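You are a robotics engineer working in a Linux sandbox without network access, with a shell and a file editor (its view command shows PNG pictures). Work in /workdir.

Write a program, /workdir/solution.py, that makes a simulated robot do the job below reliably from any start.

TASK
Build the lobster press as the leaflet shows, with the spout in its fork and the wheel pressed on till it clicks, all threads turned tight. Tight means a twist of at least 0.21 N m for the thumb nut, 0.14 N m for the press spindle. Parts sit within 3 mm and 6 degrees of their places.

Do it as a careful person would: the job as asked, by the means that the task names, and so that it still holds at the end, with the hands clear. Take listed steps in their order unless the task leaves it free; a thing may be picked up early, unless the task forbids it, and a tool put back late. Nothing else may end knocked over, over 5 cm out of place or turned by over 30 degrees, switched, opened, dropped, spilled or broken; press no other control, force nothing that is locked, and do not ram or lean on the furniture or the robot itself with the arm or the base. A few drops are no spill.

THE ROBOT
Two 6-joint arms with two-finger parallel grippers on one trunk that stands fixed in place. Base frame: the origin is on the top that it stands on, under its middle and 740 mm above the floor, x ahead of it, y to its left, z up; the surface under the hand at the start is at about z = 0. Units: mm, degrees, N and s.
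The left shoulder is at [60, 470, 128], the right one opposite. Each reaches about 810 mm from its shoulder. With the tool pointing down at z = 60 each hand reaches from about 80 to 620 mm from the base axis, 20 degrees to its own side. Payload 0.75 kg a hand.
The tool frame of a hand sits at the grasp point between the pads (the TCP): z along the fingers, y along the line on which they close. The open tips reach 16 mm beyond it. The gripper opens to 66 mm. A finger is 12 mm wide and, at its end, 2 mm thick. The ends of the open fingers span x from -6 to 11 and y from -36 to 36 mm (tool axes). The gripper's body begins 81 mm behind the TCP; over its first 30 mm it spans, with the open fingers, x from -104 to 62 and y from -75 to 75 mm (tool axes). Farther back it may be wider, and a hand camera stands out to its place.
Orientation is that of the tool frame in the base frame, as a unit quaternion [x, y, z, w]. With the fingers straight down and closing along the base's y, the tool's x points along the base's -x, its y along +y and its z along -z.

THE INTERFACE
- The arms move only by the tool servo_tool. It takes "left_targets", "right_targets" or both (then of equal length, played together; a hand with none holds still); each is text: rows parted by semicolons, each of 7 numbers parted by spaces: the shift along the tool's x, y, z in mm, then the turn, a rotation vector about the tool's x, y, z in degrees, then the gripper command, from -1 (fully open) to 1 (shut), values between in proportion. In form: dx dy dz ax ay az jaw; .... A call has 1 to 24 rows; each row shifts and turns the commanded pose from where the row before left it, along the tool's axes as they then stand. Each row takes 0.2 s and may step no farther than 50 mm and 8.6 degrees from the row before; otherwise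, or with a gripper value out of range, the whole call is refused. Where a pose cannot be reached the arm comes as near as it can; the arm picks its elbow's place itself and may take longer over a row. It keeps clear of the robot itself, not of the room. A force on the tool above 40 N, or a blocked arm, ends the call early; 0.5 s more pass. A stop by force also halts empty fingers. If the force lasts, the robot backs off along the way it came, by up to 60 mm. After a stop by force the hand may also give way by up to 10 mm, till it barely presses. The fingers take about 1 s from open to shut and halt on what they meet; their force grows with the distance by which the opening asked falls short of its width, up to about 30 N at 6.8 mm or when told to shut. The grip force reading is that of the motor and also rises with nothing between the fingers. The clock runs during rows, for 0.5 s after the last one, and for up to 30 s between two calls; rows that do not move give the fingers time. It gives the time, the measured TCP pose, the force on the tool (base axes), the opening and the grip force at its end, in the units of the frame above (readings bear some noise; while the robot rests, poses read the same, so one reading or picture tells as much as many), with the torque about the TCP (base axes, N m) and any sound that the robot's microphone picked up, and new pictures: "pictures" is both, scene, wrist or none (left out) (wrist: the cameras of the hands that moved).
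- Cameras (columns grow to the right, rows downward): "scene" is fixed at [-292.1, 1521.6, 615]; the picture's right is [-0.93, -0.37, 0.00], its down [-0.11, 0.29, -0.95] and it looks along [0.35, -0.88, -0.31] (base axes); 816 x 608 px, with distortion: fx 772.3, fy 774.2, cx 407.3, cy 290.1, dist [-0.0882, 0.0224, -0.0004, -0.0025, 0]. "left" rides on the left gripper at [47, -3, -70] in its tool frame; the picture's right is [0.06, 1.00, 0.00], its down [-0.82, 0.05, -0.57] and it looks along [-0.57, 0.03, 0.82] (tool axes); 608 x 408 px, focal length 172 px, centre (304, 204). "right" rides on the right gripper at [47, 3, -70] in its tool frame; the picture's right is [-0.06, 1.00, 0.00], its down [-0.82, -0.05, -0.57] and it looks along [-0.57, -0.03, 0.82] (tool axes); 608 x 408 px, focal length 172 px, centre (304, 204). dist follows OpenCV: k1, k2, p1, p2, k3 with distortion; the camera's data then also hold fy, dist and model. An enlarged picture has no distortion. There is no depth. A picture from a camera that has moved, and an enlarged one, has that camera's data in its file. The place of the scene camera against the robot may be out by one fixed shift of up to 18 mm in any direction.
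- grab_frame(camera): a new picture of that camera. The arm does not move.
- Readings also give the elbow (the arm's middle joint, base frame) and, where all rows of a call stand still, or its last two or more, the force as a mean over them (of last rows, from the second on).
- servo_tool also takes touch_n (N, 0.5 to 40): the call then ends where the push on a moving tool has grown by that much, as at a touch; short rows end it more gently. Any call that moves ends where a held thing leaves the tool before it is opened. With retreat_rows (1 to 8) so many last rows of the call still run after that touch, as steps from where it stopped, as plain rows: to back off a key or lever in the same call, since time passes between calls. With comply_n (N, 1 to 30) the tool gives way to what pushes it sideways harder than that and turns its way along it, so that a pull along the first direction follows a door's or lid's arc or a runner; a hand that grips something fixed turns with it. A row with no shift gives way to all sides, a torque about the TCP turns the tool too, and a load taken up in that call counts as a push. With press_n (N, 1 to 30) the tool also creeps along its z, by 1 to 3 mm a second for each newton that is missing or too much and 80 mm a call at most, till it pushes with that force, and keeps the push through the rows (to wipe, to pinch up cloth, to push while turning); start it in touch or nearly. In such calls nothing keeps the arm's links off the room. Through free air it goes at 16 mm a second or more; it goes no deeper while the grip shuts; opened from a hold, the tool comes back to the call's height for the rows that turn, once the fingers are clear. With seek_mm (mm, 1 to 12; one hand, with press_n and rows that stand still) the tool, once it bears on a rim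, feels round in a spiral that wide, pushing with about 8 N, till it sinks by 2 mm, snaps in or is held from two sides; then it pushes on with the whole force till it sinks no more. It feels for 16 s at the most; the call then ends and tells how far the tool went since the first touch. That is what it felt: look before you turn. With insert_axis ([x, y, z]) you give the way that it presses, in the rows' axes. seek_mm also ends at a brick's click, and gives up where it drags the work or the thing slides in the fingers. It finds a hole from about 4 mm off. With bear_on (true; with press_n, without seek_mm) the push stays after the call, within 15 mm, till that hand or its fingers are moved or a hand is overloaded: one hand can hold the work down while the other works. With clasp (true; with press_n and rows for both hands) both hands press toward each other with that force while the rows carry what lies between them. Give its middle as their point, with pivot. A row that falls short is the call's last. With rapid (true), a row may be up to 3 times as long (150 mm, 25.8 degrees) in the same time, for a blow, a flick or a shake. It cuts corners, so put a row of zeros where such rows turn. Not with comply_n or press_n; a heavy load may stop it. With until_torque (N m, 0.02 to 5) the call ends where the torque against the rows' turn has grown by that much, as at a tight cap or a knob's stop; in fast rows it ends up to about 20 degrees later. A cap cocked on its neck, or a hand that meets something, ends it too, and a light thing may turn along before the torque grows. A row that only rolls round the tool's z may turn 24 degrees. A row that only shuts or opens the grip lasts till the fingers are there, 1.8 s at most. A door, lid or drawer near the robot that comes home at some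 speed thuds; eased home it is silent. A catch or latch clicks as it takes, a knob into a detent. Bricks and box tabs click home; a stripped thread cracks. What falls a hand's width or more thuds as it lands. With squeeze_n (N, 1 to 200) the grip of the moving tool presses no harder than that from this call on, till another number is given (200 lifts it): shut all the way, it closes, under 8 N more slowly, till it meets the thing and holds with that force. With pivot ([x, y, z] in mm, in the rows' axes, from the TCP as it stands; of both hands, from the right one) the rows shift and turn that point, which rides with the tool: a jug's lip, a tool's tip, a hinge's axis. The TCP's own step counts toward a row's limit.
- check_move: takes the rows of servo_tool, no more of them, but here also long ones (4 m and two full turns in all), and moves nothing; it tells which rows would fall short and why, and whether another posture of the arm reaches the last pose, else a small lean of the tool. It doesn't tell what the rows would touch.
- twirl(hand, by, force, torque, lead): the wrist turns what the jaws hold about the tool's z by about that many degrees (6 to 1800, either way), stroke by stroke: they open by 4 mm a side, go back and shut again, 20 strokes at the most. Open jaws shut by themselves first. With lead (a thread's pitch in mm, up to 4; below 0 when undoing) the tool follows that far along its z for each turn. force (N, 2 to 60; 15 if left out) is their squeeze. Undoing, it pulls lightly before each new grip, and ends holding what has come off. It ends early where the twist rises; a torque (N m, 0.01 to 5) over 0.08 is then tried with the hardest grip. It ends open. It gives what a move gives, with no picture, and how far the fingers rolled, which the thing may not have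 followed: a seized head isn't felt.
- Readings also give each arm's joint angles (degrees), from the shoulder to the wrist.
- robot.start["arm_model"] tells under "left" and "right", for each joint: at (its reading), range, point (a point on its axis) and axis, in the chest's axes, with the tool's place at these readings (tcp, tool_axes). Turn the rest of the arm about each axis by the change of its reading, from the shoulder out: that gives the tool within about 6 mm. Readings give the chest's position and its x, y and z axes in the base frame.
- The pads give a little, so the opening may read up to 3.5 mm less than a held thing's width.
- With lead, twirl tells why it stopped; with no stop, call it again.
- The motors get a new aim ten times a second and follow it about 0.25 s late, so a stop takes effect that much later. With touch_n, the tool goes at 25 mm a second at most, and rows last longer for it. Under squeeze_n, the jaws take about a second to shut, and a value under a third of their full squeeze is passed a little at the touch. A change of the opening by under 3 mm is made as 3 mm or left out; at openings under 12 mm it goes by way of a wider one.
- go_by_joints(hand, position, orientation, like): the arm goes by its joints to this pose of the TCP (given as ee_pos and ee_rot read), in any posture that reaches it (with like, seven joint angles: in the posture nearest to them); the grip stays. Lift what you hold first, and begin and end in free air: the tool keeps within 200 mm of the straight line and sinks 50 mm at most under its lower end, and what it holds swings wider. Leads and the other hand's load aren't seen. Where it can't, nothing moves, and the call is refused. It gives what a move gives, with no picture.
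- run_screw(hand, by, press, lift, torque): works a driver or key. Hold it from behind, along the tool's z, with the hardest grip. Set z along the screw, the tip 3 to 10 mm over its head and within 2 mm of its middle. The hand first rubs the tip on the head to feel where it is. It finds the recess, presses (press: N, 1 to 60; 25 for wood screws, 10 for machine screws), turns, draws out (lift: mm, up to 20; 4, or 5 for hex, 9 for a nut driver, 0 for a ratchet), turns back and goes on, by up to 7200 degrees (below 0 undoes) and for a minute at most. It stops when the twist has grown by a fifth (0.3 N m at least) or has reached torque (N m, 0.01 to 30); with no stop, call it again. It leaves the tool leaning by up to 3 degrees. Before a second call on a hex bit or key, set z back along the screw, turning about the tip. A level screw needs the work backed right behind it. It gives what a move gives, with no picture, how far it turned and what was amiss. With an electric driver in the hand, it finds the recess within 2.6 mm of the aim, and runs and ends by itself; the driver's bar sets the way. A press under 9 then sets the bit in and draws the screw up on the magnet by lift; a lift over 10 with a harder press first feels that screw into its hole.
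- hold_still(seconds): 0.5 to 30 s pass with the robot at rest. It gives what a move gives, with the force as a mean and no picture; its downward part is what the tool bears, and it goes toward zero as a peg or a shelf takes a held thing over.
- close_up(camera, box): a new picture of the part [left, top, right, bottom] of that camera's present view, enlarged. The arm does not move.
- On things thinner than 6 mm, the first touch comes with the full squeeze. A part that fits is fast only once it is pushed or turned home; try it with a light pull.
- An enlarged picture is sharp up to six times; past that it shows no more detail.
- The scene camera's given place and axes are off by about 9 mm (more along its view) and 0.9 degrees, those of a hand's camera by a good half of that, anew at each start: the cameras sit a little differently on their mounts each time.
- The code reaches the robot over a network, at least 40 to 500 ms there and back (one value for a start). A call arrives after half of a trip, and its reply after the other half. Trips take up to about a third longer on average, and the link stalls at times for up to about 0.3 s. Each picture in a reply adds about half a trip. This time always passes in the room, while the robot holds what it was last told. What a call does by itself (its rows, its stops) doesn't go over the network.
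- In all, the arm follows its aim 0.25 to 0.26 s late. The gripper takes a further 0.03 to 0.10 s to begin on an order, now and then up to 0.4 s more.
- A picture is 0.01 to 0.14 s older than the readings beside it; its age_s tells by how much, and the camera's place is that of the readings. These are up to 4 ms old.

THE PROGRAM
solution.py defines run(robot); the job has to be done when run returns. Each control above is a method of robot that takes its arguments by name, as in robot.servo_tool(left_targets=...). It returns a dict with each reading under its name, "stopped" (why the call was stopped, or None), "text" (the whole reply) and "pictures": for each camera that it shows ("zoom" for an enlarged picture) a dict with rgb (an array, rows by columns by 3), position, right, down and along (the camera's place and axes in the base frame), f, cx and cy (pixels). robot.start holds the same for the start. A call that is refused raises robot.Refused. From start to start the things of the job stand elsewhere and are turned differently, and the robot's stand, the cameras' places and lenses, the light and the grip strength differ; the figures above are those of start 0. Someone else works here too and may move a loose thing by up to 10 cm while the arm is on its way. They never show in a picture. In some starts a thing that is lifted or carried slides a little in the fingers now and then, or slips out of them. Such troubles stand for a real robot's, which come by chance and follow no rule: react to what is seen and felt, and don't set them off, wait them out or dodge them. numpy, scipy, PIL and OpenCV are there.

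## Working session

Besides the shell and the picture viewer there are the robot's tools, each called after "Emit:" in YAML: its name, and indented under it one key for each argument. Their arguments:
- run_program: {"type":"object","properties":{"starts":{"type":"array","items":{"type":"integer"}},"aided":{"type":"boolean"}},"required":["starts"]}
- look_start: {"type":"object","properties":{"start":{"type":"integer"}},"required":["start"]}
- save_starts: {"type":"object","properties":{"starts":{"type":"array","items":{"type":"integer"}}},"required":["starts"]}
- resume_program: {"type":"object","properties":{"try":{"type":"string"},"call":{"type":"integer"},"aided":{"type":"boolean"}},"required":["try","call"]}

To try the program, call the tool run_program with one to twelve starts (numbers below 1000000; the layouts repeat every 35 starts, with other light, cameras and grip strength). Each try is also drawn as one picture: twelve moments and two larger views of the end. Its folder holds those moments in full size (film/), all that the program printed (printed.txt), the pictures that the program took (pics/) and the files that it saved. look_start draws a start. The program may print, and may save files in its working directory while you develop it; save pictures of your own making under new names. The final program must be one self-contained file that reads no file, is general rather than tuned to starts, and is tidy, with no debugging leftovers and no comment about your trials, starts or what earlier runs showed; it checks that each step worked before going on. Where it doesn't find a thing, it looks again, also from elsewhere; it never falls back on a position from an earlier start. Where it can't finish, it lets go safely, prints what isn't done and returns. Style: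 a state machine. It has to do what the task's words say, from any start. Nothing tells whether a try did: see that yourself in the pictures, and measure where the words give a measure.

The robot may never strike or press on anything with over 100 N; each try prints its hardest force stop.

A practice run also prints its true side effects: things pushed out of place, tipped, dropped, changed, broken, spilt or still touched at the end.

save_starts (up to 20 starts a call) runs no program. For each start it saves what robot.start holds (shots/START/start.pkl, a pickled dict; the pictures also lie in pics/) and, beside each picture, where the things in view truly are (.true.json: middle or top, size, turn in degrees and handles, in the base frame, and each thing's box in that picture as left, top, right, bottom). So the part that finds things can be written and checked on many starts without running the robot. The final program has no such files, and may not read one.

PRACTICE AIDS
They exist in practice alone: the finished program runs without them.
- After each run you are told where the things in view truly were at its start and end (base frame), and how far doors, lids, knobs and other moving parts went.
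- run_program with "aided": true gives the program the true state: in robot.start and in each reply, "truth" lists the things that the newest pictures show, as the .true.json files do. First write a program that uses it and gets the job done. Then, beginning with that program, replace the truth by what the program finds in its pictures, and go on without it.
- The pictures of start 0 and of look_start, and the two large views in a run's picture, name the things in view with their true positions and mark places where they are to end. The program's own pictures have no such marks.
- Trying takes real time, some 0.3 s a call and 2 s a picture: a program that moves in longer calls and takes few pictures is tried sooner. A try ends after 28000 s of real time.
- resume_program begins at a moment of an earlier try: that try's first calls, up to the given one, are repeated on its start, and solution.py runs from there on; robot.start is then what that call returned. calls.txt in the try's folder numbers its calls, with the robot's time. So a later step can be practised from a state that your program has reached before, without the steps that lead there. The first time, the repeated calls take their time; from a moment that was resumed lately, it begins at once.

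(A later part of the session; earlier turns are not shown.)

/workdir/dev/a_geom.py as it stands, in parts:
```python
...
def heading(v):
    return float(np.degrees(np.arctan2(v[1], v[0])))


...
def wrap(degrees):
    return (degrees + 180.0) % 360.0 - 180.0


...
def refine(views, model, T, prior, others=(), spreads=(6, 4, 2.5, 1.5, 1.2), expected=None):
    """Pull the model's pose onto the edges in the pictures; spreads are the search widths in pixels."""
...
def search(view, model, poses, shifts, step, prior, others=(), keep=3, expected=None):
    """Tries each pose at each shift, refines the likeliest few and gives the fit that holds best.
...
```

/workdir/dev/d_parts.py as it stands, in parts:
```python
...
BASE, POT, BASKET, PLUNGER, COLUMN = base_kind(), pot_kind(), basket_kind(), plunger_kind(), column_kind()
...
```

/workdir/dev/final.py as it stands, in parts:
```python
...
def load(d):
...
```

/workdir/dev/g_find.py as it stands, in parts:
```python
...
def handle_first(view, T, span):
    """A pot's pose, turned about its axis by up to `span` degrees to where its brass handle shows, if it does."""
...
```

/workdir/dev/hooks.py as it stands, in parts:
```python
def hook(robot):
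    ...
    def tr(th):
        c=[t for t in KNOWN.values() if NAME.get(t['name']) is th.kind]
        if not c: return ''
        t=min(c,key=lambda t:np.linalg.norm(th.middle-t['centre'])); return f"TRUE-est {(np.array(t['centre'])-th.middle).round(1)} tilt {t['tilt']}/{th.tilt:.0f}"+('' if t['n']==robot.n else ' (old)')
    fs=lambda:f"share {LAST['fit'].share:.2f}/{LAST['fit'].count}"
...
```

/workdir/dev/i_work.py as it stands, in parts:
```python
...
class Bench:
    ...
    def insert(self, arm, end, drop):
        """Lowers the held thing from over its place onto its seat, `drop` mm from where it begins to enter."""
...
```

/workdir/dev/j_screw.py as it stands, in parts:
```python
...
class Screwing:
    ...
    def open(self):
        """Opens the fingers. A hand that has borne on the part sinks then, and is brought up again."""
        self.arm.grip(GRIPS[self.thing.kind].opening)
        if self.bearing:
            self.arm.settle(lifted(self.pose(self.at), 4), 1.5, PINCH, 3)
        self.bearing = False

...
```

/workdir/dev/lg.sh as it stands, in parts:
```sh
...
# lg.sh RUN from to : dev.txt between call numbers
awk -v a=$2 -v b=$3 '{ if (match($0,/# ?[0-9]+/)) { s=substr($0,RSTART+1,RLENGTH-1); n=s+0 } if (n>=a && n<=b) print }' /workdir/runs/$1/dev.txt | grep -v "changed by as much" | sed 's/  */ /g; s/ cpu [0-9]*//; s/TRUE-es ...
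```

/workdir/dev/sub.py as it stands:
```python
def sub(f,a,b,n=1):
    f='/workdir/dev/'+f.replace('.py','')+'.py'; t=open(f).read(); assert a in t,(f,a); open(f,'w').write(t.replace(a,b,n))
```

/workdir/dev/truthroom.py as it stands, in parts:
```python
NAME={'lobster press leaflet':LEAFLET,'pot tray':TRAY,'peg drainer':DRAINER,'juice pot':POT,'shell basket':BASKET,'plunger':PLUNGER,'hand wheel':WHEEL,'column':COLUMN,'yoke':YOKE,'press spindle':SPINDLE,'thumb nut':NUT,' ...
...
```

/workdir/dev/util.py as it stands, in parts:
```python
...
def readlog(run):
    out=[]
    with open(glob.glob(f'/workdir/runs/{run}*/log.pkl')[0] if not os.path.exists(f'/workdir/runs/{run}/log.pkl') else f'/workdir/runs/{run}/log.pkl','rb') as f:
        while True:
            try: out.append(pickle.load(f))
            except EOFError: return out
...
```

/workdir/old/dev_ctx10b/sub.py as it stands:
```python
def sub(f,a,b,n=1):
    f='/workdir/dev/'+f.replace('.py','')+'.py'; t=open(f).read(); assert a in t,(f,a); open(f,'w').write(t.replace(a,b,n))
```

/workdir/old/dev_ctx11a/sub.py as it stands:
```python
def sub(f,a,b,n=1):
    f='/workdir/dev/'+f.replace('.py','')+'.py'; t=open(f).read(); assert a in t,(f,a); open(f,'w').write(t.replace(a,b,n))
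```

```bash
cd /workdir; for s in 63 40 64; do echo == $s; awk '/^CHOOSE pot/{p=1} /^CHOOSE basket/{p=0} p' runs/042_start$s/dev.txt | grep -v "changed by as much" | sed 's/  */ /g; s/ cpu [0-9]*//; s/TRUE-est/T/' | cut -c1-150 | head -50; done
```

```text
== 63
CHOOSE pot #50 t 88
 route 0.1 left open 24.0 direct lean 0->0
TAKE pot #50 t 88
 #52 recheck share 0.80/165 grade 0.62 T [-4.2 1.4 2.3] tilt 0/0
 #58 in hand w 2.2 share 0.91/108 moved [0.9 -0.1 -0.9 0.5 -0.1 1.9] T [-5.1 1.4 2.3] tilt 0/0
CARRY pot #58 t 122
 #60 in hand w 2.2 share 0.82/108 moved [-0.1 -0.1 0.3 0.0 0.2 -11.9] T [-5.8 4.2 2.2] tilt 1/1
 #62 in hand w 2.2 share 0.76/109 moved [0.0 0.2 -0.1 -0.1 0.1 0.1] T [-5.1 4.1 2.2] tilt 1/0
 #63 register share 0.95/141 [-0.6 -0.4 0.7]
 #75 lower left -0.4 [0.9 -1.0 -0.4 -0.5 -0.5 0.3] F [-2.4 1.9 1.2] w 2.2
 #76 in hand w 2.2 share 0.72/100 moved [4.6 -1.2 -2.6 1.9 7.2 -0.4] T [-4.8 4.2 1.9] tilt 7/8
!! TROUBLE #76 carry: the pot does not come to rest on its seat
RECOVER pot #76 t 139
 #80 follow_press share 0.92/493 T [-5.4 1.8 0. ] tilt 0/0
CARRY pot #80 t 148
 #83 in hand w 2.0 share 0.64/113 moved [0.2 1.8 2.2 -2.9 0.3 -0.3] T [-5.2 4.8 2.4] tilt 3/3
 #86 register share 0.95/155 [-0.5 -0. 0.3]
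 #96 lower left -0.2 [1.0 -1.4 -0.2 -0.4 -0.3 -0.4] F [-2.8 2.9 1.2] w 2.2
 #97 in hand w 2.2 share 0.64/104 moved [3.8 -1.3 -3.6 1.9 6.8 -1.4] T [-5. 4.2 1.7] tilt 7/7
!! TROUBLE #97 carry: the pot does not come to rest on its seat
RECOVER pot #97 t 168
 #103 follow_press share 0.91/494 T [-5.4 1.8 0. ] tilt 0/0
CARRY pot #103 t 179
SET_DOWN pot #103 t 179
 #106 in hand w 2.2 share 0.59/105 moved [0.4 0.5 1.2 -0.8 -0.3 0.7] T [-5. -2.6 1.8] tilt 2/1
CHOOSE pot #113 t 198
 route 0.7 left open 24.0 direct lean 12->12
TAKE pot #113 t 198
 #115 recheck share 0.68/186 grade 0.67 T [-5.1 -1.7 2.2] tilt 0/0
CHOOSE pot #115 t 200
 route 0.6 left open 24.0 direct lean 12->12
TAKE pot #115 t 200
 #118 recheck share 0.86/145 grade 0.78 T [-5. -2.5 1. ] tilt 0/0
 #125 in hand w 3.4 share 0.77/99 moved [-1.4 -0.2 -0.1 0.7 0.2 -1.5] T [-5.4 -2.8 1.5] tilt 1/1
CARRY pot #125 t 217
 #128 in hand w 3.4 share 0.81/99 moved [-0.1 0.4 -0.1 -0.4 0.0 0.0] T [-5.1 4.5 1.3] tilt 1/1
 #130 register share 0.90/112 [ 1.2 -0.3 0. ]
 #141 lower left -2.4 [-0.5 -1.0 -2.4 -0.8 -0.2 0.4] F [-1.7 2.8 0.5] w 3.4
 #142 in hand w 3.4 share 0.78/94 moved [-0.2 -0.6 -1.3 0.7 -0.9 0.7] T [-5.5 4.7 1.6] tilt 0/0
 #147 centred [ 0.2 0.3 -0.3]
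FASTEN pot #147 t 241
CHECK pot #150 t 245
 #151 register share 0.91/153 [ 0.7 -0.2 0.3]
 #151 seated True share 0.77/137 grade 0.72 [1.1 -1.1 -1.8 0.3 -0.0 0.6] T [-4.4 3.2 0. ] tilt 0/0
== 40
CHOOSE pot #51 t 91
 route 0.0 left open 24.0 direct lean 0->0
TAKE pot #51 t 91
 #53 recheck share 0.90/175 grade 0.75 T [5.7 0.1 2.6] tilt 0/0
 #62 in hand w 3.1 share 0.78/123 moved [-0.7 0.1 1.0 -0.7 0.1 0.1] T [ 5.9 -0.2 3. ] tilt 1/1
CARRY pot #62 t 129
 # 63 heard: thud
 FORCED DROP pot row 6 from z 184 w 0.0
!! TROUBLE #64 carry: forced drop
RECOVER pot #64 t 133
CHOOSE pot #67 t 138
FIND pot #67 t 138
 #69 hunt pot 0.07 [386. 428. 34.] t2 | 0.02 [423. 417. 29.] t16 T [-77.1 -49.5 0.7] tilt 0/2
 #69 hunt pot 0.68 [303. 383. 33.] t6 | 0.68 [303. 383. 33.] t6 T [ 6.4 -4.5 2.2] tilt 0/6
 #69 hunt pot 0.32 [309. 372. 53.] t86 | 0.30 [301. 374. 53.] t90 T [ 0.3 5.8 -18.2] tilt 0/86
 #73 hunt pot 0.12 [265. 398. 30.] t2 T [ 44.1 -20.5 4.5] tilt 0/2
 #73 hunt pot 0.60 [303. 380. 31.] t0 | 0.60 [303. 380. 31.] t0 T [ 5.8 -1.7 3.9] tilt 0/0
 #73 hunt pot 0.23 [278. 391. 45.] t94 | 0.21 [282. 375. 50.] t92 T [ 31. -13.3 -9.9] tilt 0/94
CHOOSE pot #73 t 156
 route 0.1 left open 24.0 direct lean 0->0
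TAKE pot #73 t 156
 #75 recheck share 0.81/172 grade 0.57 T [ 5.9 -2. 3.2] tilt 0/0
 #82 in hand w 2.4 share 0.75/129 moved [0.8 -0.2 -0.4 0.1 -0.1 -10.4] T [ 6.1 -0.9 2.9] tilt 0/0
CARRY pot #82 t 176
 #84 in hand w 2.4 share 0.77/126 moved [0.1 -0.5 -0.9 0.5 -0.0 -0.5] T [4.3 3.7 1.9] tilt 1/1
 #86 register share 0.91/167 [-1. -0.8 0.1]
 #95 lower left -0.3 [1.1 -0.6 -0.3 -0.4 -0.3 0.1] F [-0.6 1.7 1.5] w 2.7
 #96 in hand w 2.7 share 0.68/130 moved [4.9 -1.0 -2.6 1.8 7.1 -1.7] T [5. 3.9 2.3] tilt 7/8
!! TROUBLE #96 carry: the pot does not come to rest on its seat
RECOVER pot #96 t 191
 #101 follow_press share 0.88/487 T [ 4.2 -0.6 0. ] tilt 0/0
CARRY pot #101 t 202
 #104 in hand w 2.4 share 0.68/135 moved [0.5 2.3 2.7 -3.5 0.7 -0.1] T [4.5 2.9 2.9] tilt 3/4
 #106 register share 0.95/167 [-0.6 -0.8 -0.2]
 #114 lower left -0.2 [0.6 -0.6 -0.2 -0.1 -0.3 -0.3] F [-3. 2.4 0.5] w 2.4
 #115 in hand w 2.4 share 0.59/135 moved [4.1 -1.4 -3.5 2.6 6.6 1.2] T [4.6 3.2 1.8] tilt 7/7
!! TROUBLE #115 carry: the pot does not come to rest on its seat
RECOVER pot #115 t 219
 #120 follow_press share 0.89/487 T [ 4.2 -0.6 0. ] tilt 0/0
CARRY pot #120 t 230
SET_DOWN pot #120 t 230
 #123 in hand w 2.4 share 0.64/139 moved [-0.6 0.1 0.7 -1.1 -1.0 -0.3] T [ 7.3 -2. 0.8] tilt 3/2
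CHOOSE pot #131 t 250
 route 0.6 left open 24.0 direct lean 12->12
TAKE pot #131 t 250
 #133 recheck share 0.81/143 grade 0.71 T [ 6.9 -3.3 1.6] tilt 0/0
CHOOSE pot #133 t 252
 route 0.6 left open 24.0 direct lean 12->12
TAKE pot #133 t 252
 #135 recheck share 0.82/155 grade 0.74 T [ 7.5 -2. 1.6] tilt 0/0
== 64
CHOOSE pot #58 t 124
 route 0.1 left open 24.0 direct lean 0->0
TAKE pot #58 t 124
 #61 recheck share 0.89/182 grade 0.66 T [4.7 2.1 2. ] tilt 0/0
 #67 in hand w 2.3 share 0.75/135 moved [0.1 0.7 -1.1 -0.4 -0.3 6.6] T [4.7 0.1 2.2] tilt 0/0
CARRY pot #67 t 143
 FORCED DROP pot row 5 from z 119 w 0.0
!! TROUBLE #69 carry: forced drop
RECOVER pot #69 t 147
CHOOSE pot #72 t 153
FIND pot #72 t 153
 #74 hunt pot 0.22 [399. 380. 34.] t4 | 0.18 [382. 363. 39.] t4 T [ -7.5 -12.6 16.7] tilt 90/4
 #74 hunt pot 0.33 [386. 370. 46.] t19 | 0.31 [383. 371. 50.] t19 T [ 5.7 -3.2 4.8] tilt 90/19
 #74 hunt pot 0.63 [388. 368. 50.] t89 | 0.63 [388. 368. 48.] t91 T [ 4.2 -0.7 1. ] tilt 90/89
 #78 hunt pot 0.17 [396. 371. 34.] t3 | 0.15 [423. 352. 31.] t0 T [-3.5 -4.1 17. ] tilt 90/3
 #78 hunt pot 0.20 [389. 368. 37.] t8 | 0.19 [395. 360. 37.] t15 T [ 3.2 -1.4 14.1] tilt 90/8
 #78 hunt pot 0.57 [390. 367. 47.] t90 | 0.57 [394. 362. 44.] t89 T [2.2 0.1 4.5] tilt 90/90
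CHOOSE pot #78 t 170
 route 7.0 left open 24.0 via [456. 20.] lean 41->52
TAKE pot #78 t 170
 #80 recheck share 0.46/153 grade 0.28 T [ 3.2 -0.2 3.3] tilt 90/91
!! TROUBLE #85 take: the fingers missed the pot
RECOVER pot #85 t 190
CHOOSE pot #88 t 195
FIND pot #88 t 195
 #90 hunt pot 0.13 [387. 382. 38.] t3 | 0.08 [403. 375. 35.] t5 T [12.3 0.5 12.9] tilt 90/3
 #90 hunt pot 0.26 [396. 383. 41.] t19 | 0.26 [404. 382. 38.] t20 T [ 3.4 -0.9 9.7] tilt 90/19
 #90 hunt pot 0.62 [402. 379. 52.] t96 | 0.56 [400. 384. 47.] t85 T [-2.7 2.6 -1.4] tilt 90/96
 #94 hunt pot 0.14 [425. 393. 33.] t4 | 0.13 [421. 369. 42.] t2 T [-26.4 -10.6 18.4] tilt 90/4
 #94 hunt pot 0.17 [429. 368. 40.] t16 | 0.16 [395. 385. 40.] t7 T [-29.5 13.6 11. ] tilt 90/16
 #94 hunt pot 0.63 [397. 383. 51.] t89 | 0.58 [399. 377. 44.] t91 T [ 2.2 -0.6 -0.1] tilt 90/89
CHOOSE pot #94 t 213
 route 5.3 left open 24.0 via [426. 96.] lean 53->40
TAKE pot #94 t 213
 #96 recheck share 0.73/193 grade 0.58 T [ 5. 0.6 -1.3] tilt 90/90
 #98 recheck share 0.73/191 grade 0.57 T [ 4.9 0.4 -1.5] tilt 90/90
 #106 in hand w 3.0 share 0.75/167 moved [-2.5 -0.4 2.8 1.1 -4.0 -0.3] T [ 4.6 -0. -2.9] tilt 86/86
SET_DOWN pot #106 t 238
 # 107 STOP stopped in row 4 (left hand): the held thing left the tool; the commanded pose is now the measured one
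!! TROUBLE #107 set_down: a part slipped out of the left hand
RECOVER pot #107 t 240
CHOOSE pot #110 t 246
FIND pot #110 t 246
 #112 hunt pot 0.57 [380. 401. 37.] t6 | 0.08 [332. 463. 34.] t3 T [3.1 1.3 1.4] tilt 5/6
 #112 hunt pot 0.58 [377. 402. 39.] t3 | 0.56 [378. 397. 39.] t7 T [ 6.4 0.4 -1.1] tilt 5/3
 #112 hunt pot 0.27 [388. 399. 47.] t86 | 0.24 [378. 394. 43.] t91 T [-5.2 3.2 -9.3] tilt 5/86
 #116 hunt pot 0.57 [380. 401. 37.] t5 | 0.12 [426. 399. 34.] t3 T [3.2 0.8 1.1] tilt 5/5
 #116 hunt pot 0.57 [380. 401. 37.] t5 | 0.54 [380. 400. 36.] t6 T [3.2 1. 1.2] tilt 5/5
 #116 hunt pot 0.25 [379. 405. 46.] t92 | 0.22 [386. 398. 47.] t93 T [ 4.2 -3. -7.8] tilt 5/92
CHOOSE pot #116 t 262
```

```bash
cd /workdir; cat dev/d_parts.py
```

```text
from c_arm import *


# ------------------------------------------------------------------ the parts

SHARP = True
PLATE_TOP, ROD_SPAN, ROD_TOP = 22.0, 85.0, 184.0
TRAY_FLOOR = 4.0
BRASS, MIRRORING_BRASS, STEEL = (0.28, 9, 0.65), (0.28, 9, 0.4), (-0.42, 0.3, 0.7)


class Solid:
    """Something to keep clear of: a box with three half sizes, or with two, a rectangle swept round a circle."""

    def __init__(self, centre, half, R=None, circle=0.0):
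        self.frame, self.half, self.circle = pose(centre, R), np.array(half, float), circle
        self.back = inverse(self.frame)

    def distance(self, points):
        p = apply(self.back, points)
        if len(self.half) == 2:
            p = np.stack([np.hypot(p[..., 0], p[..., 1]) - self.circle, p[..., 2]], -1)
        out = np.abs(p) - self.half
        return np.linalg.norm(np.maximum(out, 0), axis=-1) + np.minimum(out.max(-1), 0)

    def skin(self):
        axes = [np.linspace(-h, h, int(h / 10) + 2) for h in self.half]
        if len(axes) == 3:
            return apply(self.frame, box(*axes))
        radius = self.circle + self.half[0]
        ring = [radius * level(a) for a in np.linspace(0, 360, 4 * int(radius / 16 + 2), endpoint=False)]
        return apply(self.frame, [p + z * UP for p in ring for z in axes[1]])


def drum(radius, low, high, x=0.0, y=0.0):
    return Solid((x, y, (low + high) / 2), (radius, (high - low) / 2))


def tube(inner, outer, low, high, x=0.0, y=0.0):
    return Solid((x, y, (low + high) / 2), ((outer - inner) / 2, (high - low) / 2), circle=(outer + inner) / 2)


def cuboid(x, y, z):
    ranges = np.array([x, y, z], float)
    return Solid(ranges.mean(1), np.abs(ranges[:, 1] - ranges[:, 0]) / 2)


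class Kind:
    """A kind of thing: its look, the room it takes (its main body first), its colour's range from blue to red
    with the share that shows it, the turn in degrees after which it looks the same (0 if round) and its weight in N."""

    def __init__(self, name, shapes, solids, warmth=(-9, 9, 1), period=0, weight=0.0):
        self.name, self.solids, self.warmth, self.period, self.weight = name, solids, warmth, period, weight
        self.skin = np.vstack([s.skin() for s in solids])
        self.corners = np.array(box(*zip(self.skin.min(0), self.skin.max(0))))
        self.middle = self.corners.mean(0)
        self.size = np.linalg.norm(self.skin - self.middle, axis=1).max()
        self.model = Model(*shapes, ball=(self.middle, self.size + 5))

    def rests(self, tilts):
        """Poses at all headings in which the thing lies on the origin, tipped over by these angles."""
        poses = []
        for tilt in tilts:
            R = about((0, 1, 0), tilt)
            T = pose(-R @ self.middle * [1, 1, 0] - UP * (self.skin @ R[2]).min(), R)
            span = 360 if tilt % 180 else self.period
            count = int(np.radians(span) * self.size / 8) + 1
            poses += [upright((0, 0, 0), span * k / count) @ T for k in range(count)]
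        return poses


def gable(frame, length, thickness, shoulder, height, ridge):
    """A lug with a chamfered top."""
    corners = box((-thickness, thickness), (-length, length), (0, shoulder))
    return Block(corners + box((-ridge, ridge), (1.7 - length, length - 1.7), (height,)), frame, step=3)


def base_kind():
    plate = Block(box((-104.6, 104.6), (-60.5, 60.5), (7.9, PLATE_TOP - 4.8)), step=6, margin=2, rounding=4.8)
    lugs = [gable(upright(level(a) * 50.75 + UP * PLATE_TOP, a), 8, 3.8, 6.5, 10, 2) for a in (45, 135, 218, -38)]
    fork = [gable(pose((x, -56, PLATE_TOP)), 6, 2.9, 16.3, 20, 1.3) for x in (-10.5, 10.5)]
    rod = [(3.9, PLATE_TOP, SHARP), (3.9, 171.2, SHARP), (3.9, ROD_TOP - 2), (2.9, ROD_TOP, SHARP), (0, ROD_TOP)]
    ends = (-ROD_SPAN, ROD_SPAN)
    solids = [cuboid((-110, 110), (-66, 66), (0, PLATE_TOP)), tube(47, 56, 0, 32), cuboid((-14, 14), (-62, -50), (0, 42))]
    return Kind("base", [plate, *lugs, *fork, *(Lathe(rod, pose((x, 0, 0))) for x in ends)],
                solids + [drum(4, 0, ROD_TOP, x) for x in ends], period=360)


def pot_kind():
    body = Lathe([(0, 0), (46, 0, SHARP), (46, 62, SHARP), (43, 62, SHARP), (43, 4), (0, 4)])
    handle = Block(box((-4.4, 4.4), (47.5, 72), (44.5, 57.3)), margin=1, step=2.5, rounding=2)
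    spout = Lathe([(5.7, 46), (5.7, 68), (0, 68)], pose((0, 0, 15), about((1, 0, 0), 90)))
    solids = [tube(43, 46, 0, 62), cuboid((-6, 6), (46, 73), (43, 60)), cuboid((-6, 6), (-84, -46), (6, 22))]
    return Kind("pot", [body, handle, spout], solids, BRASS, weight=3.4)


def basket_kind():
    body = Lathe([(0, 0), (41.5, 0, SHARP), (41.5, 84, SHARP), (38.3, 84, SHARP), (38.3, 50), (0, 50)])
    return Kind("basket", [body], [tube(38.3, 41.5, 0, 84), drum(39, 0, 60)], weight=3.3)


def plunger_kind():
    body = Lathe([(0, 0), (37, 0, SHARP), (37, 4, SHARP), (11, 7.6, SHARP), (11, 41), (10.4, 41.6, SHARP), (0, 41.6)])
    return Kind("plunger", [body], [drum(37, 0, 7), drum(11, 0, 42)], STEEL, weight=2.0)


def column_kind():
    foot = [(4.4, 1.6, SHARP), (6, 0, SHARP), (12.5, 0, SHARP), (12.5, 8, SHARP), (8.5, 11), (10.8, 16), (8.7, 21),
            (9.6, 44)]
    head = [(p[0], 135 - p[1], *p[2:]) for p in foot[::-1]]
    return Kind("column", [Lathe(foot + [(9.9, 67.5)] + head + [foot[0][:2]])], [drum(12.5, 0, 135)], BRASS,
                weight=3.6)


def yoke_kind():
    def boss(x, radius, height, bore, mouth):
        return Lathe([(bore, 1.5), (mouth, 0, SHARP), (radius, 0, SHARP), (radius, height, SHARP),
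                      (mouth, height, SHARP), (bore, height - 1.5, SHARP), (bore, 1.5)], pose((x, 0, 0)), step=3)

    ends = (-ROD_SPAN, ROD_SPAN)
    bars = [Block(box((15 * s, 76 * s), (-8.5, 8.5), (0.8, 13.4)), margin=3, keep=lambda a: abs(a[0]) > 0.5)
            for s in (-1, 1)]
    bosses = [boss(0, 19.8, 22, 6.4, 8), *(boss(x, 14, 14, 4.5, 6) for x in ends)]
    solids = [drum(19.8, 0, 22), cuboid(ends, (-8.5, 8.5), (0, 14)), *(drum(14, 0, 14, x) for x in ends)]
    return Kind("yoke", bosses + bars, solids, STEEL, 180, 4.5)


def nut_kind():
    body = Lathe([(0, 6), (4, 6), (4, 0, SHARP), (13.7, 0, SHARP), (13.7, 15), (13.2, 15), (13.2, 16, SHARP),
                  (11.15, 16, SHARP), (0, 16)], step=2.5)
    return Kind("nut", [body, Dome(11.15, 11.3, 16)], [drum(14, 0, 16), drum(7, 16, 27.5)], MIRRORING_BRASS, weight=1.0)


def spindle_kind():
    shaft = [(0, 0), (3.8, 0), (5, 1.2, SHARP), (5, 34.4), (5.9, 36), (5, 46), (5, 47)]
    collar = [(14.8, 47, SHARP), (14.8, 63), (14.1, 64, SHARP)]
    peg = [(3.9, 64, SHARP), (3.9, 78.5, SHARP), (2.4, 80, SHARP), (0, 80)]
    solids = [drum(15, 47, 64), drum(5, 0, 47), drum(4, 64, 80)]
    return Kind("spindle", [Lathe(shaft + collar + peg, step=2.5)], solids, STEEL, weight=1.5)


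def wheel_kind():
    hub = Lathe([(0, 0), (11.8, 0, SHARP), (11.8, 28.5), (11, 29.3, SHARP), (0, 29.3)], step=3)
    spokes = [Lathe([(2.6, 11.8), (2.6, 36)], pose((0, 0, 15), about(UP, a) @ about((0, 1, 0), 90)))
              for a in range(0, 360, 60)]
    return Kind("wheel", [hub, Torus(40, 4, 15), *spokes], [drum(12, 0, 30), drum(46, 11, 19)], BRASS, 60, 2.5)


def tray_kind(name, period, shapes=(), solids=()):
    corners = np.array([(125, 135, 13), (-125, 135, 13), (-125, -135, 13), (125, -135, 13)])
    sides = list(zip(corners, np.roll(corners, -1, 0)))
    rim = Wire([(a + 0.06 * (b - a), b + 0.06 * (a - b), unit(np.cross(b - a, UP)), 25) for a, b in sides])
    walls = [Solid((a + b) / 2 * (0.985, 0.985, 0.55), np.abs(b - a) / 2 + (2.5, 2.5, 7)) for a, b in sides]
    sheets = [Block(around((a + b) / 2 * (0.983, 0.984, 0.48), *(np.abs(b - a) / 2 + (1.8, 1.8, 6.2))), step=999)
              for a, b in sides]
    return Kind(name, [rim, *sheets, *shapes], [cuboid((-124, 124), (-134, 134), (0, TRAY_FLOOR)), *walls, *solids],
                period=period)


def drainer_kind():
    rests = [((x - 4, x + 4), (-17, 27), (TRAY_FLOOR, 14)) for x in (-50, 50)]
    socket = Lathe([(12.5, TRAY_FLOOR), (12.5, 34, SHARP), (5.5, 34, SHARP), (5.5, 20)], pose((75, 90, 0)))
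    pegs = [drum(4, 0, 34, x, 90) for x in (-75, 0)]
    return tray_kind("drainer", 360, [socket, *(Block(box(*r), keep=lambda a: abs(a[1]) > 0.5) for r in rests)],
                     [*(cuboid(*r) for r in rests), tube(6, 12.5, 0, 34, 75, 90), *pegs])


def leaflet_kind():
    board = [(x, y + dy, z) for x in (-210, 210) for y, z in ((-95, 2), (36, 265)) for dy in (0, 1)]
    foot = Block(box((-210, 210), (-90, 96), (0, 2)), keep=lambda a: False)
    slab = Solid((0, -12, 124), (210, 20, 147), about((1, 0, 0), -26.5))
    return Kind("leaflet", [Block(board, step=10), foot], [slab, cuboid((-210, 210), (-10, 96), (0, 130))], period=360)


TRAY, DRAINER, LEAFLET = tray_kind("tray", 180), drainer_kind(), leaflet_kind()
BASE, POT, BASKET, PLUNGER, COLUMN = base_kind(), pot_kind(), basket_kind(), plunger_kind(), column_kind()
YOKE, NUT, SPINDLE, WHEEL = yoke_kind(), nut_kind(), spindle_kind(), wheel_kind()
POT_ENDS = Model(*POT.model.shapes[1:])
STACKED = (POT, BASKET, PLUNGER)
STANDING = (*STACKED, COLUMN, NUT)


class Group:
    """Several things seen as one model in a given frame."""

    def __init__(self, things, frame):
        self.members = [(thing.kind.model, inverse(frame) @ thing.T) for thing in things]

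    def all_edges(self, eye):
        parts = []
        for model, T in self.members:
            points, sight, outward = model.all_edges(apply(inverse(T), eye))
            parts.append((apply(T, points), sight @ T[:3, :3].T, outward @ T[:3, :3].T))
        return tuple(np.vstack(column) for column in zip(*parts))

    def hides(self, points, eye):
        hidden = np.zeros(len(points), bool)
        for model, T in self.members:
            hidden[~hidden] = model.hides(apply(inverse(T), points[~hidden]), apply(inverse(T), eye))
        return hidden


class Thing:
    """A thing in the room, at its pose."""

    def __init__(self, kind, T):
        self.kind, self.T = kind, T

    @property
    def middle(self):
        return apply(self.T, self.kind.middle)

    @property
    def skin(self):
        return apply(self.T, self.kind.skin)

    @property
    def surroundings(self):
        return self.middle + (self.skin - self.middle) * (1.15 + 8 / self.kind.size)

    @property
    def bounds(self):
        corners = apply(self.T, self.kind.corners)
        return corners.min(0), corners.max(0)

    @property
    def tilt(self):
        return angle(self.T[:3, 2], UP)

    @property
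    def core(self):
        return apply(self.T, self.kind.solids[0].frame[:3, 3])

    def tipped(self, direction, degrees):
        """Its pose when tipped about a level axis, with its lowest point as high as now."""
        T = pivoted(self.T, self.middle, about(level(direction), degrees))
        return lifted(T, self.skin[:, 2].min() - apply(T, self.kind.skin)[:, 2].min())

    def distance(self, points):
        local = apply(inverse(self.T), points)
        return np.min([solid.distance(local) for solid in self.kind.solids], axis=0)
```

```bash
cd /workdir; cat dev/fits.py | cut -c1-200; cat > /tmp/py.py <<'E'
import sys; sys.path.insert(0,'/workdir/dev')
from state import *
def fits(run):
    out=[]
    with open(f'/workdir/runs/{run}/fits.pkl','rb') as f:
        while True:
            try: out.append(pickle.load(f))
            except EOFError: return out
for run in sys.argv[1:]:
    log=readlog(run); print(run)
    last={}
    for f in fits(run):
        if f['kind']=='pot': last[f['n']]=f
    for n,f in last.items():
        t=[t for t in log[n][2].get('truth',[]) if isinstance(t,dict) and NAME.get(t['name']) is POT]
        b=[t for t in log[n][2].get('truth',[]) if isinstance(t,dict) and NAME.get(t['name']) is BASE]
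        print(n,f['name'],f"est {heading(f['T'][:3,0]):.1f}",'true',t and t[0]['yaw'],t and t[0]['tilt'],'tool',f"{heading(f['tool'][:3,0]):.1f}",'base',b and b[0]['yaw'])
E
python3 /tmp/py.py 042_start63 042_start40 042_start64 | head -70
```

```text
import sys,glob; sys.path.insert(0,'/workdir/dev')
from util import *
run,cols,sc=sys.argv[1],int(sys.argv[2]),float(sys.argv[3]); sel=sys.argv[4:]
F=sorted(glob.glob(f'/workdir/runs/{run}/fit/*.jpg')); n=lambda f:int(os.path.basename(f)[:3])
F=[f for f in F if not sel or str(n(f)) in sel or any('-' in s and int(s.split('-')[0])<=n(f)<=int(s.split('-')[1]) for s in sel)]
grid([cv2.resize(cv2.imread(f),None,fx=sc,fy=sc,interpolation=cv2.INTER_AREA if sc<1 else cv2.INTER_CUBIC) for f in F],cols,'/workdir/v/a.png')
042_start63
52 recheck est -85.3 true -85.0 0 tool 154.7 base -10.0
58 find_in_hand est -87.1 true -86.0 0 tool 154.9 base -10.0
60 find_in_hand est -10.8 true -10.0 1 tool -128.9 base -10.0
62 find_in_hand est -10.4 true -21.0 1 tool -140.3 base -10.0
76 find_in_hand est -10.1 true -22.0 7 tool -140.2 base -10.0
83 find_in_hand est -9.6 true -22.0 3 tool -140.7 base -10.0
97 find_in_hand est -10.2 true -24.0 7 tool -141.6 base -10.0
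106 find_in_hand est 176.2 true 165.0 2 tool 47.2 base -10.0
115 recheck est 178.2 true 166.0 0 tool -14.9 base -10.0
118 recheck est 165.5 true 166.0 0 tool 165.4 base -10.0
125 find_in_hand est 167.2 true 168.0 1 tool 165.7 base -10.0
128 find_in_hand est -10.5 true -9.0 1 tool -12.0 base -10.0
142 find_in_hand est -10.7 true -9.0 0 tool -11.6 base -10.0
151 shows_seated est -9.9 true -9.0 0 tool -12.1 base -10.0
042_start40
53 recheck est -90.5 true -90.0 0 tool -75.3 base -1.0
62 find_in_hand est -90.6 true -90.0 1 tool -75.5 base -1.0
75 recheck est -97.9 true -98.0 0 tool 142.2 base -1.0
82 find_in_hand est -99.0 true -99.0 0 tool 142.2 base -1.0
84 find_in_hand est -1.6 true -14.0 1 tool -132.6 base -1.0
96 find_in_hand est 0.1 true -14.0 7 tool -132.4 base -1.0
104 find_in_hand est -2.8 true -16.0 3 tool -134.6 base -1.0
115 find_in_hand est -3.7 true -17.0 7 tool -134.8 base -1.0
123 find_in_hand est -135.3 true -149.0 3 tool 92.7 base -1.0
133 recheck est -133.6 true -149.0 0 tool 120.0 base -1.0
135 recheck est -148.9 true -149.0 0 tool -149.0 base -1.0
143 find_in_hand est -147.8 true -147.0 1 tool -148.7 base -1.0
146 find_in_hand est -1.0 true 0.0 1 tool -1.8 base -1.0
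154 find_in_hand est -1.1 true -1.0 0 tool -1.9 base -1.0
162 shows_seated est -1.2 true 0.0 0 tool -2.0 base -1.0
042_start64
61 recheck est -88.9 true -90.0 0 tool -149.7 base -41.0
67 find_in_hand est -87.7 true -89.0 0 tool -149.7 base -41.0
80 recheck est -49.6 true -48.0 90 tool -125.8 base -41.0
96 recheck est -68.8 true -68.0 90 tool 177.6 base -41.0
98 recheck est -68.6 true -68.0 90 tool -178.1 base -41.0
106 find_in_hand est -73.1 true -74.0 86 tool -175.8 base -41.0
118 recheck est -105.7 true -107.0 5 tool -165.9 base -41.0
120 recheck est -105.8 true -107.0 5 tool -166.1 base -41.0
129 find_in_hand est -104.3 true -105.0 4 tool -166.3 base -41.0
131 find_in_hand est -40.6 true -33.0 1 tool -93.8 base -41.0
142 find_in_hand est -41.5 true -30.0 7 tool -92.2 base -41.0
150 find_in_hand est -38.8 true -28.0 2 tool -89.0 base -41.0
168 find_in_hand est -41.1 true -29.0 7 tool -90.9 base -41.0
```

```bash
cd /workdir; python3 dev/fits.py 042_start63 3 1.0 58 60 62 76 115 118; cp v/a.png v/b.png;  python3 dev/fits.py 042_start64 2 1.0 129 131 142 150
```

```text
(no output)
```

View /workdir/v/b.png

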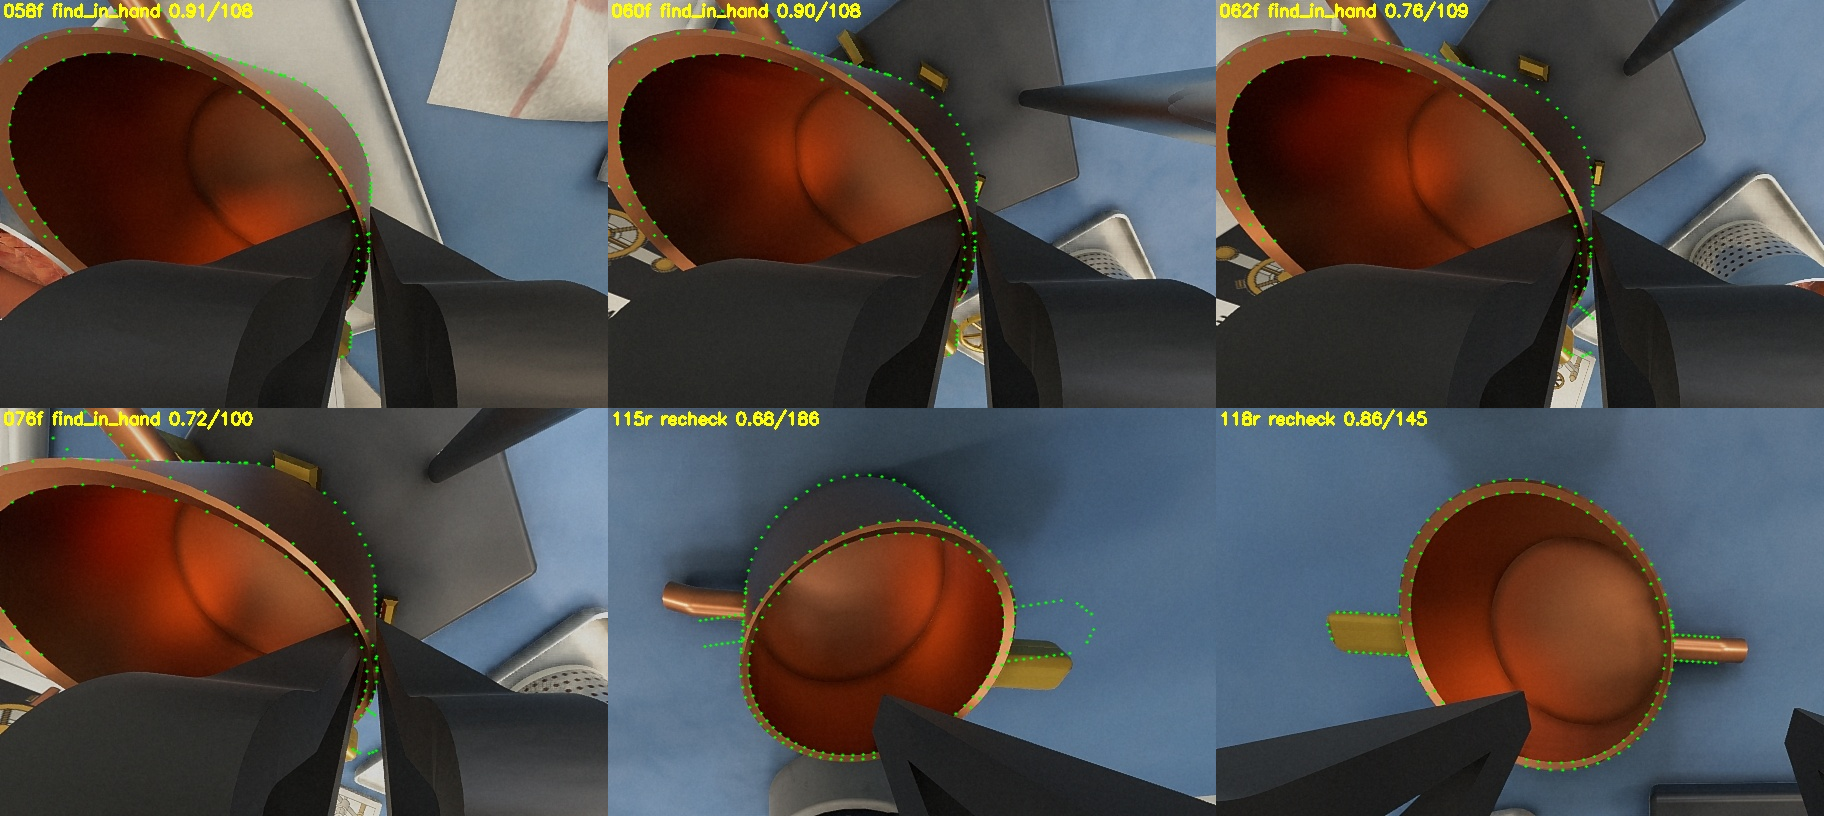

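```bash
cd /workdir; cat > dev/t_pot.py <<'E'
import sys,re; sys.path.insert(0,'/workdir/dev')
from state import *
def fits(run):
    out=[]
    with open(f'/workdir/runs/{run}/fits.pkl','rb') as f:
        while True:
            try: out.append(pickle.load(f))
            except EOFError: return out
if __name__=='__main__':
  for run in sum((runs(n) for n in ('036','037','039','040','042')),[]):
    if not os.path.exists(f'/workdir/runs/{run}/fits.pkl'): continue
    log=readlog(run); last={}
    for f in fits(run):
        if f['kind']=='pot': last[f['n']]=f
    txt=open(f'/workdir/runs/{run}/dev.txt').read(); out=[]
    for n,f in last.items():
        t=[t for t in log[n][2].get('truth',[]) if isinstance(t,dict) and NAME.get(t['name']) is POT]
        if not t: continue
        m=re.search(rf'#{n} in hand .*? moved \[(.*?)\]',txt)
        out.append(f"{f['name'][0]}{wrap(heading(f['T'][:3,0])-t[0]['yaw']):+.0f}"+(f"({float(m.group(1).split()[-1]):.0f})" if m and abs(float(m.group(1).split()[-1]))>2.5 else ''))
    print(run[1:3]+run[9:],' '.join(out))
E
python3 dev/t_pot.py
```

```text
360 r-0 f-1 f-1 f-1 s-1
365 r-0 f-1 f-1 f-1 s-1
3612 r-0 f-0 f-0 f-1 s-1
3613 r-8 f-8 f-7 f-7 f-8 r-1 f+8(-3) f+9 f+9 s+1
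3614 r+1 f+1 f+0 f+1 s+1
3617 r-0 f+1 f-1 f-1 s-1
3622 r+1 f+0(3) f+1 f+2 s+1
3626 r+0 f+0 f+0 f+0 s-0
372 r+0 f-1 f-4(-3) f-2 s+0 s+0
374 r-0 f-0 f-0 f+0 s+0 s+0 r+0 r+0 f-0 f+1 f-0 s-0 s-0 r-0 r-0 f+0 f-0 f-0 s-0
377 r-1 r-1 f-1 f-1 f-1 s-1 s-1
379 r-0 f-1 f-1 f-1 s-1
3710 r+1 f+0 f+0 f+1 s+1 s+1
3712 r-0 f-0 f-1 f-1 s-1 s-1
3713 r+0 f+1(3) f+1 f+2(3) s+1 s+1
3720 r+0 f+0 f+0 f+0 s+1 s+1
3722 r+1 f+1 f+1 f+0 s+1 s+1
3726 r+0 f-0 f+0 f+0 s-0
397 r-1 f-1(-3) f-1(-3) f-1 s-1
3914 r+1 f+1 f+0 f+1 s+1
3919 r-0 f-1 f+0 f-0 s-1
3923 r+2 f+2 f+2 f+2 s+1
3924 r+0 f+0 f+1 f-0 s+0
3930 r+1 f+0 f+1 f+0 s+1
3931 r+0 f+4 f+2(3) f-0 s+1
3932 r-1 f-1 f-1 f-1 s-1
3933 r+0 f+1 f-1 f+0 s+0
3934 r-1 f-1 f-2 f-2 s-0
4019 r-0 f+0(-3) f+0 f-1 s-0
4036 r-0 f-1 f-4(-4) f-1 s-0
4038 r+0 f+0 f+0 f+0 s+0
4041 r+0 f+1 f+1 f+1 s+0
4043 r-0 f-0 f-0 f-0 s-0
4046 r-1 f-3 f-1 f-2 s-1
4050 r-0 f+0 f+1 f-1 s-0
4051 r-1 f-1 f-2 f-1 s-1
4053 r-0 r-1 f+0 f-1 f-0 s-0
4056 r+1 f-0 f-0 f-0 s+1
4060 r+0 f+0 f+1 f+1 s+0
4237 r+0 f+0 f-0 f+0 s+0
4239 r-0 f-0 r-0 f-0 f+0 f+0 s-1
4240 r-0 f-1 r+0 f-0(-10) f+12 f+14 f+13 f+13 f+14 r+15 r+0 f-1 f-1 f-0 s-1
4242 r-1 f-1 r-1 f-1 f-1 f-1 s-1
4244 r-0 f-1 r-0 f-4(-4) f-0 f-1 s+0
4245 r+1 f+1 f+0(-3) f+1 s+1
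4247 r-0 f-1 r-1 f-0 f-1 f-0 s+0
4254 r-0 f-0 f-0 f-0 s+0
4262 r-1 f-0 r-0 f-1 f-1 f-1 s-0
4263 r-0 f-1 f-1(-12) f+11 f+12 f+12 f+14 f+11 r+12 r-1 f-1 f-2 f-2 s-1
4264 r+1 f+1(7) r-2 r-1 r-1 f+1 r+1 r+1 f+1(6) f-8 f-12(3) f-11 f-12(-3)
```

```bash
cd /workdir; python3 - <<'E'
import sys; sys.path.insert(0,'dev')
from sub import sub
sub('i_work',"""        if kind is POT:
            best = refine([view], kind.model, handle_first(view, best.T, 16), prior, others, (2.5, 1.5, 1.2))
""","")
E
grep -n "def belief" -A12 dev/a_geom.py; grep -n "def search" -A22 dev/a_geom.py; grep -n "TROUBLE\|FORCED" runs/042_start47/dev.txt | cut -c1-140
```

```text
436:def belief(shift, tilt, yaw=None, height=None):
437-    """Information matrix of a pose known to these spreads (mm and degrees)."""
438-    spreads = [shift, shift, shift if height is None else height,
439-               *np.radians([tilt, tilt, tilt if yaw is None else yaw])]
440-    return np.diag(np.array(spreads) ** -2.0)
441-
442-
443-def measure(view, model, T, others, spread):
444-    """Edge points, how each one's pixel moves with it, and where and how clearly the picture has its edge."""
445-    _, points, pixels, normals = view.outline(model, T, others)
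446-    if len(points) < 4:
447-        return np.zeros((0, 3)), np.zeros((0, 3)), np.zeros(0), np.zeros(0)
448-    miss, weight = nearest_edges(view.contrast(pixels, normals, int(2.5 * spread) + 2), spread)
483:def search(view, model, poses, shifts, step, prior, others=(), keep=3, expected=None):
484-    """Tries each pose at each shift, refines the likeliest few and gives the fit that holds best.
485-
486-    Where a pose is expected, a fit has to hold the better the farther it lies from there.
487-    """
488-    def toll(T, shift=0.0):
489-        d = gap(T if expected is None else expected, T)
490-        distance = np.hypot(np.linalg.norm(d[:3] + shift, axis=-1), np.degrees(np.linalg.norm(d[3:])))
491-        return np.minimum(0.007 * distance, 0.0 if expected is None else 0.08)
492-
493-    scores = np.array([sweep(view, model, T, shifts, step) for T in poses])
494-    starts = [(k, scores[k].argmax()) for k in np.argsort(-scores.max(1))[:keep]]
495-    starts.append(divmod((scores - [1.5 * toll(T, shifts) for T in poses]).argmax(), len(shifts)))
496-    fits = []
497-    for k, j in dict.fromkeys(starts):
498-        T = shifted(poses[k], shifts[j])
499-        width = np.clip(step * view.f / max(view.local(T[:3, 3])[2], 30), 3, 12)
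500-        fits.append(refine([view], model, T, prior, others, np.geomspace(width, 1.2, 6), poses[k]))
501-    plenty = 0.6 * max(fit.count for fit in fits) + 1
502-    return max(fits, key=lambda fit: fit.clarity * min(fit.count / plenty, 1) - toll(fit.T))
26:  FORCED DROP pot row 5 from z 216 w 0.0
27:!! TROUBLE #61 carry: forced drop
94:  FORCED DROP column row 3 from z 156 w 0.0
95:!! TROUBLE #173 carry: forced drop
142:  FORCED DROP yoke row 3 from z 155 w 0.0
143:!! TROUBLE #260 carry: forced drop
173:  FORCED DROP nut row 4 from z 77 w 0.0
174:!! TROUBLE #318 carry: forced drop
233:!! TROUBLE #481 tighten: the fingers missed the nut
327:!! TROUBLE #561 choose: neither hand can get at the nut
488:!! TROUBLE #690 find: the nut is nowhere to be seen
648:!! TROUBLE #818 find: the nut is nowhere to be seen
808:!! TROUBLE #946 find: the nut is nowhere to be seen
```

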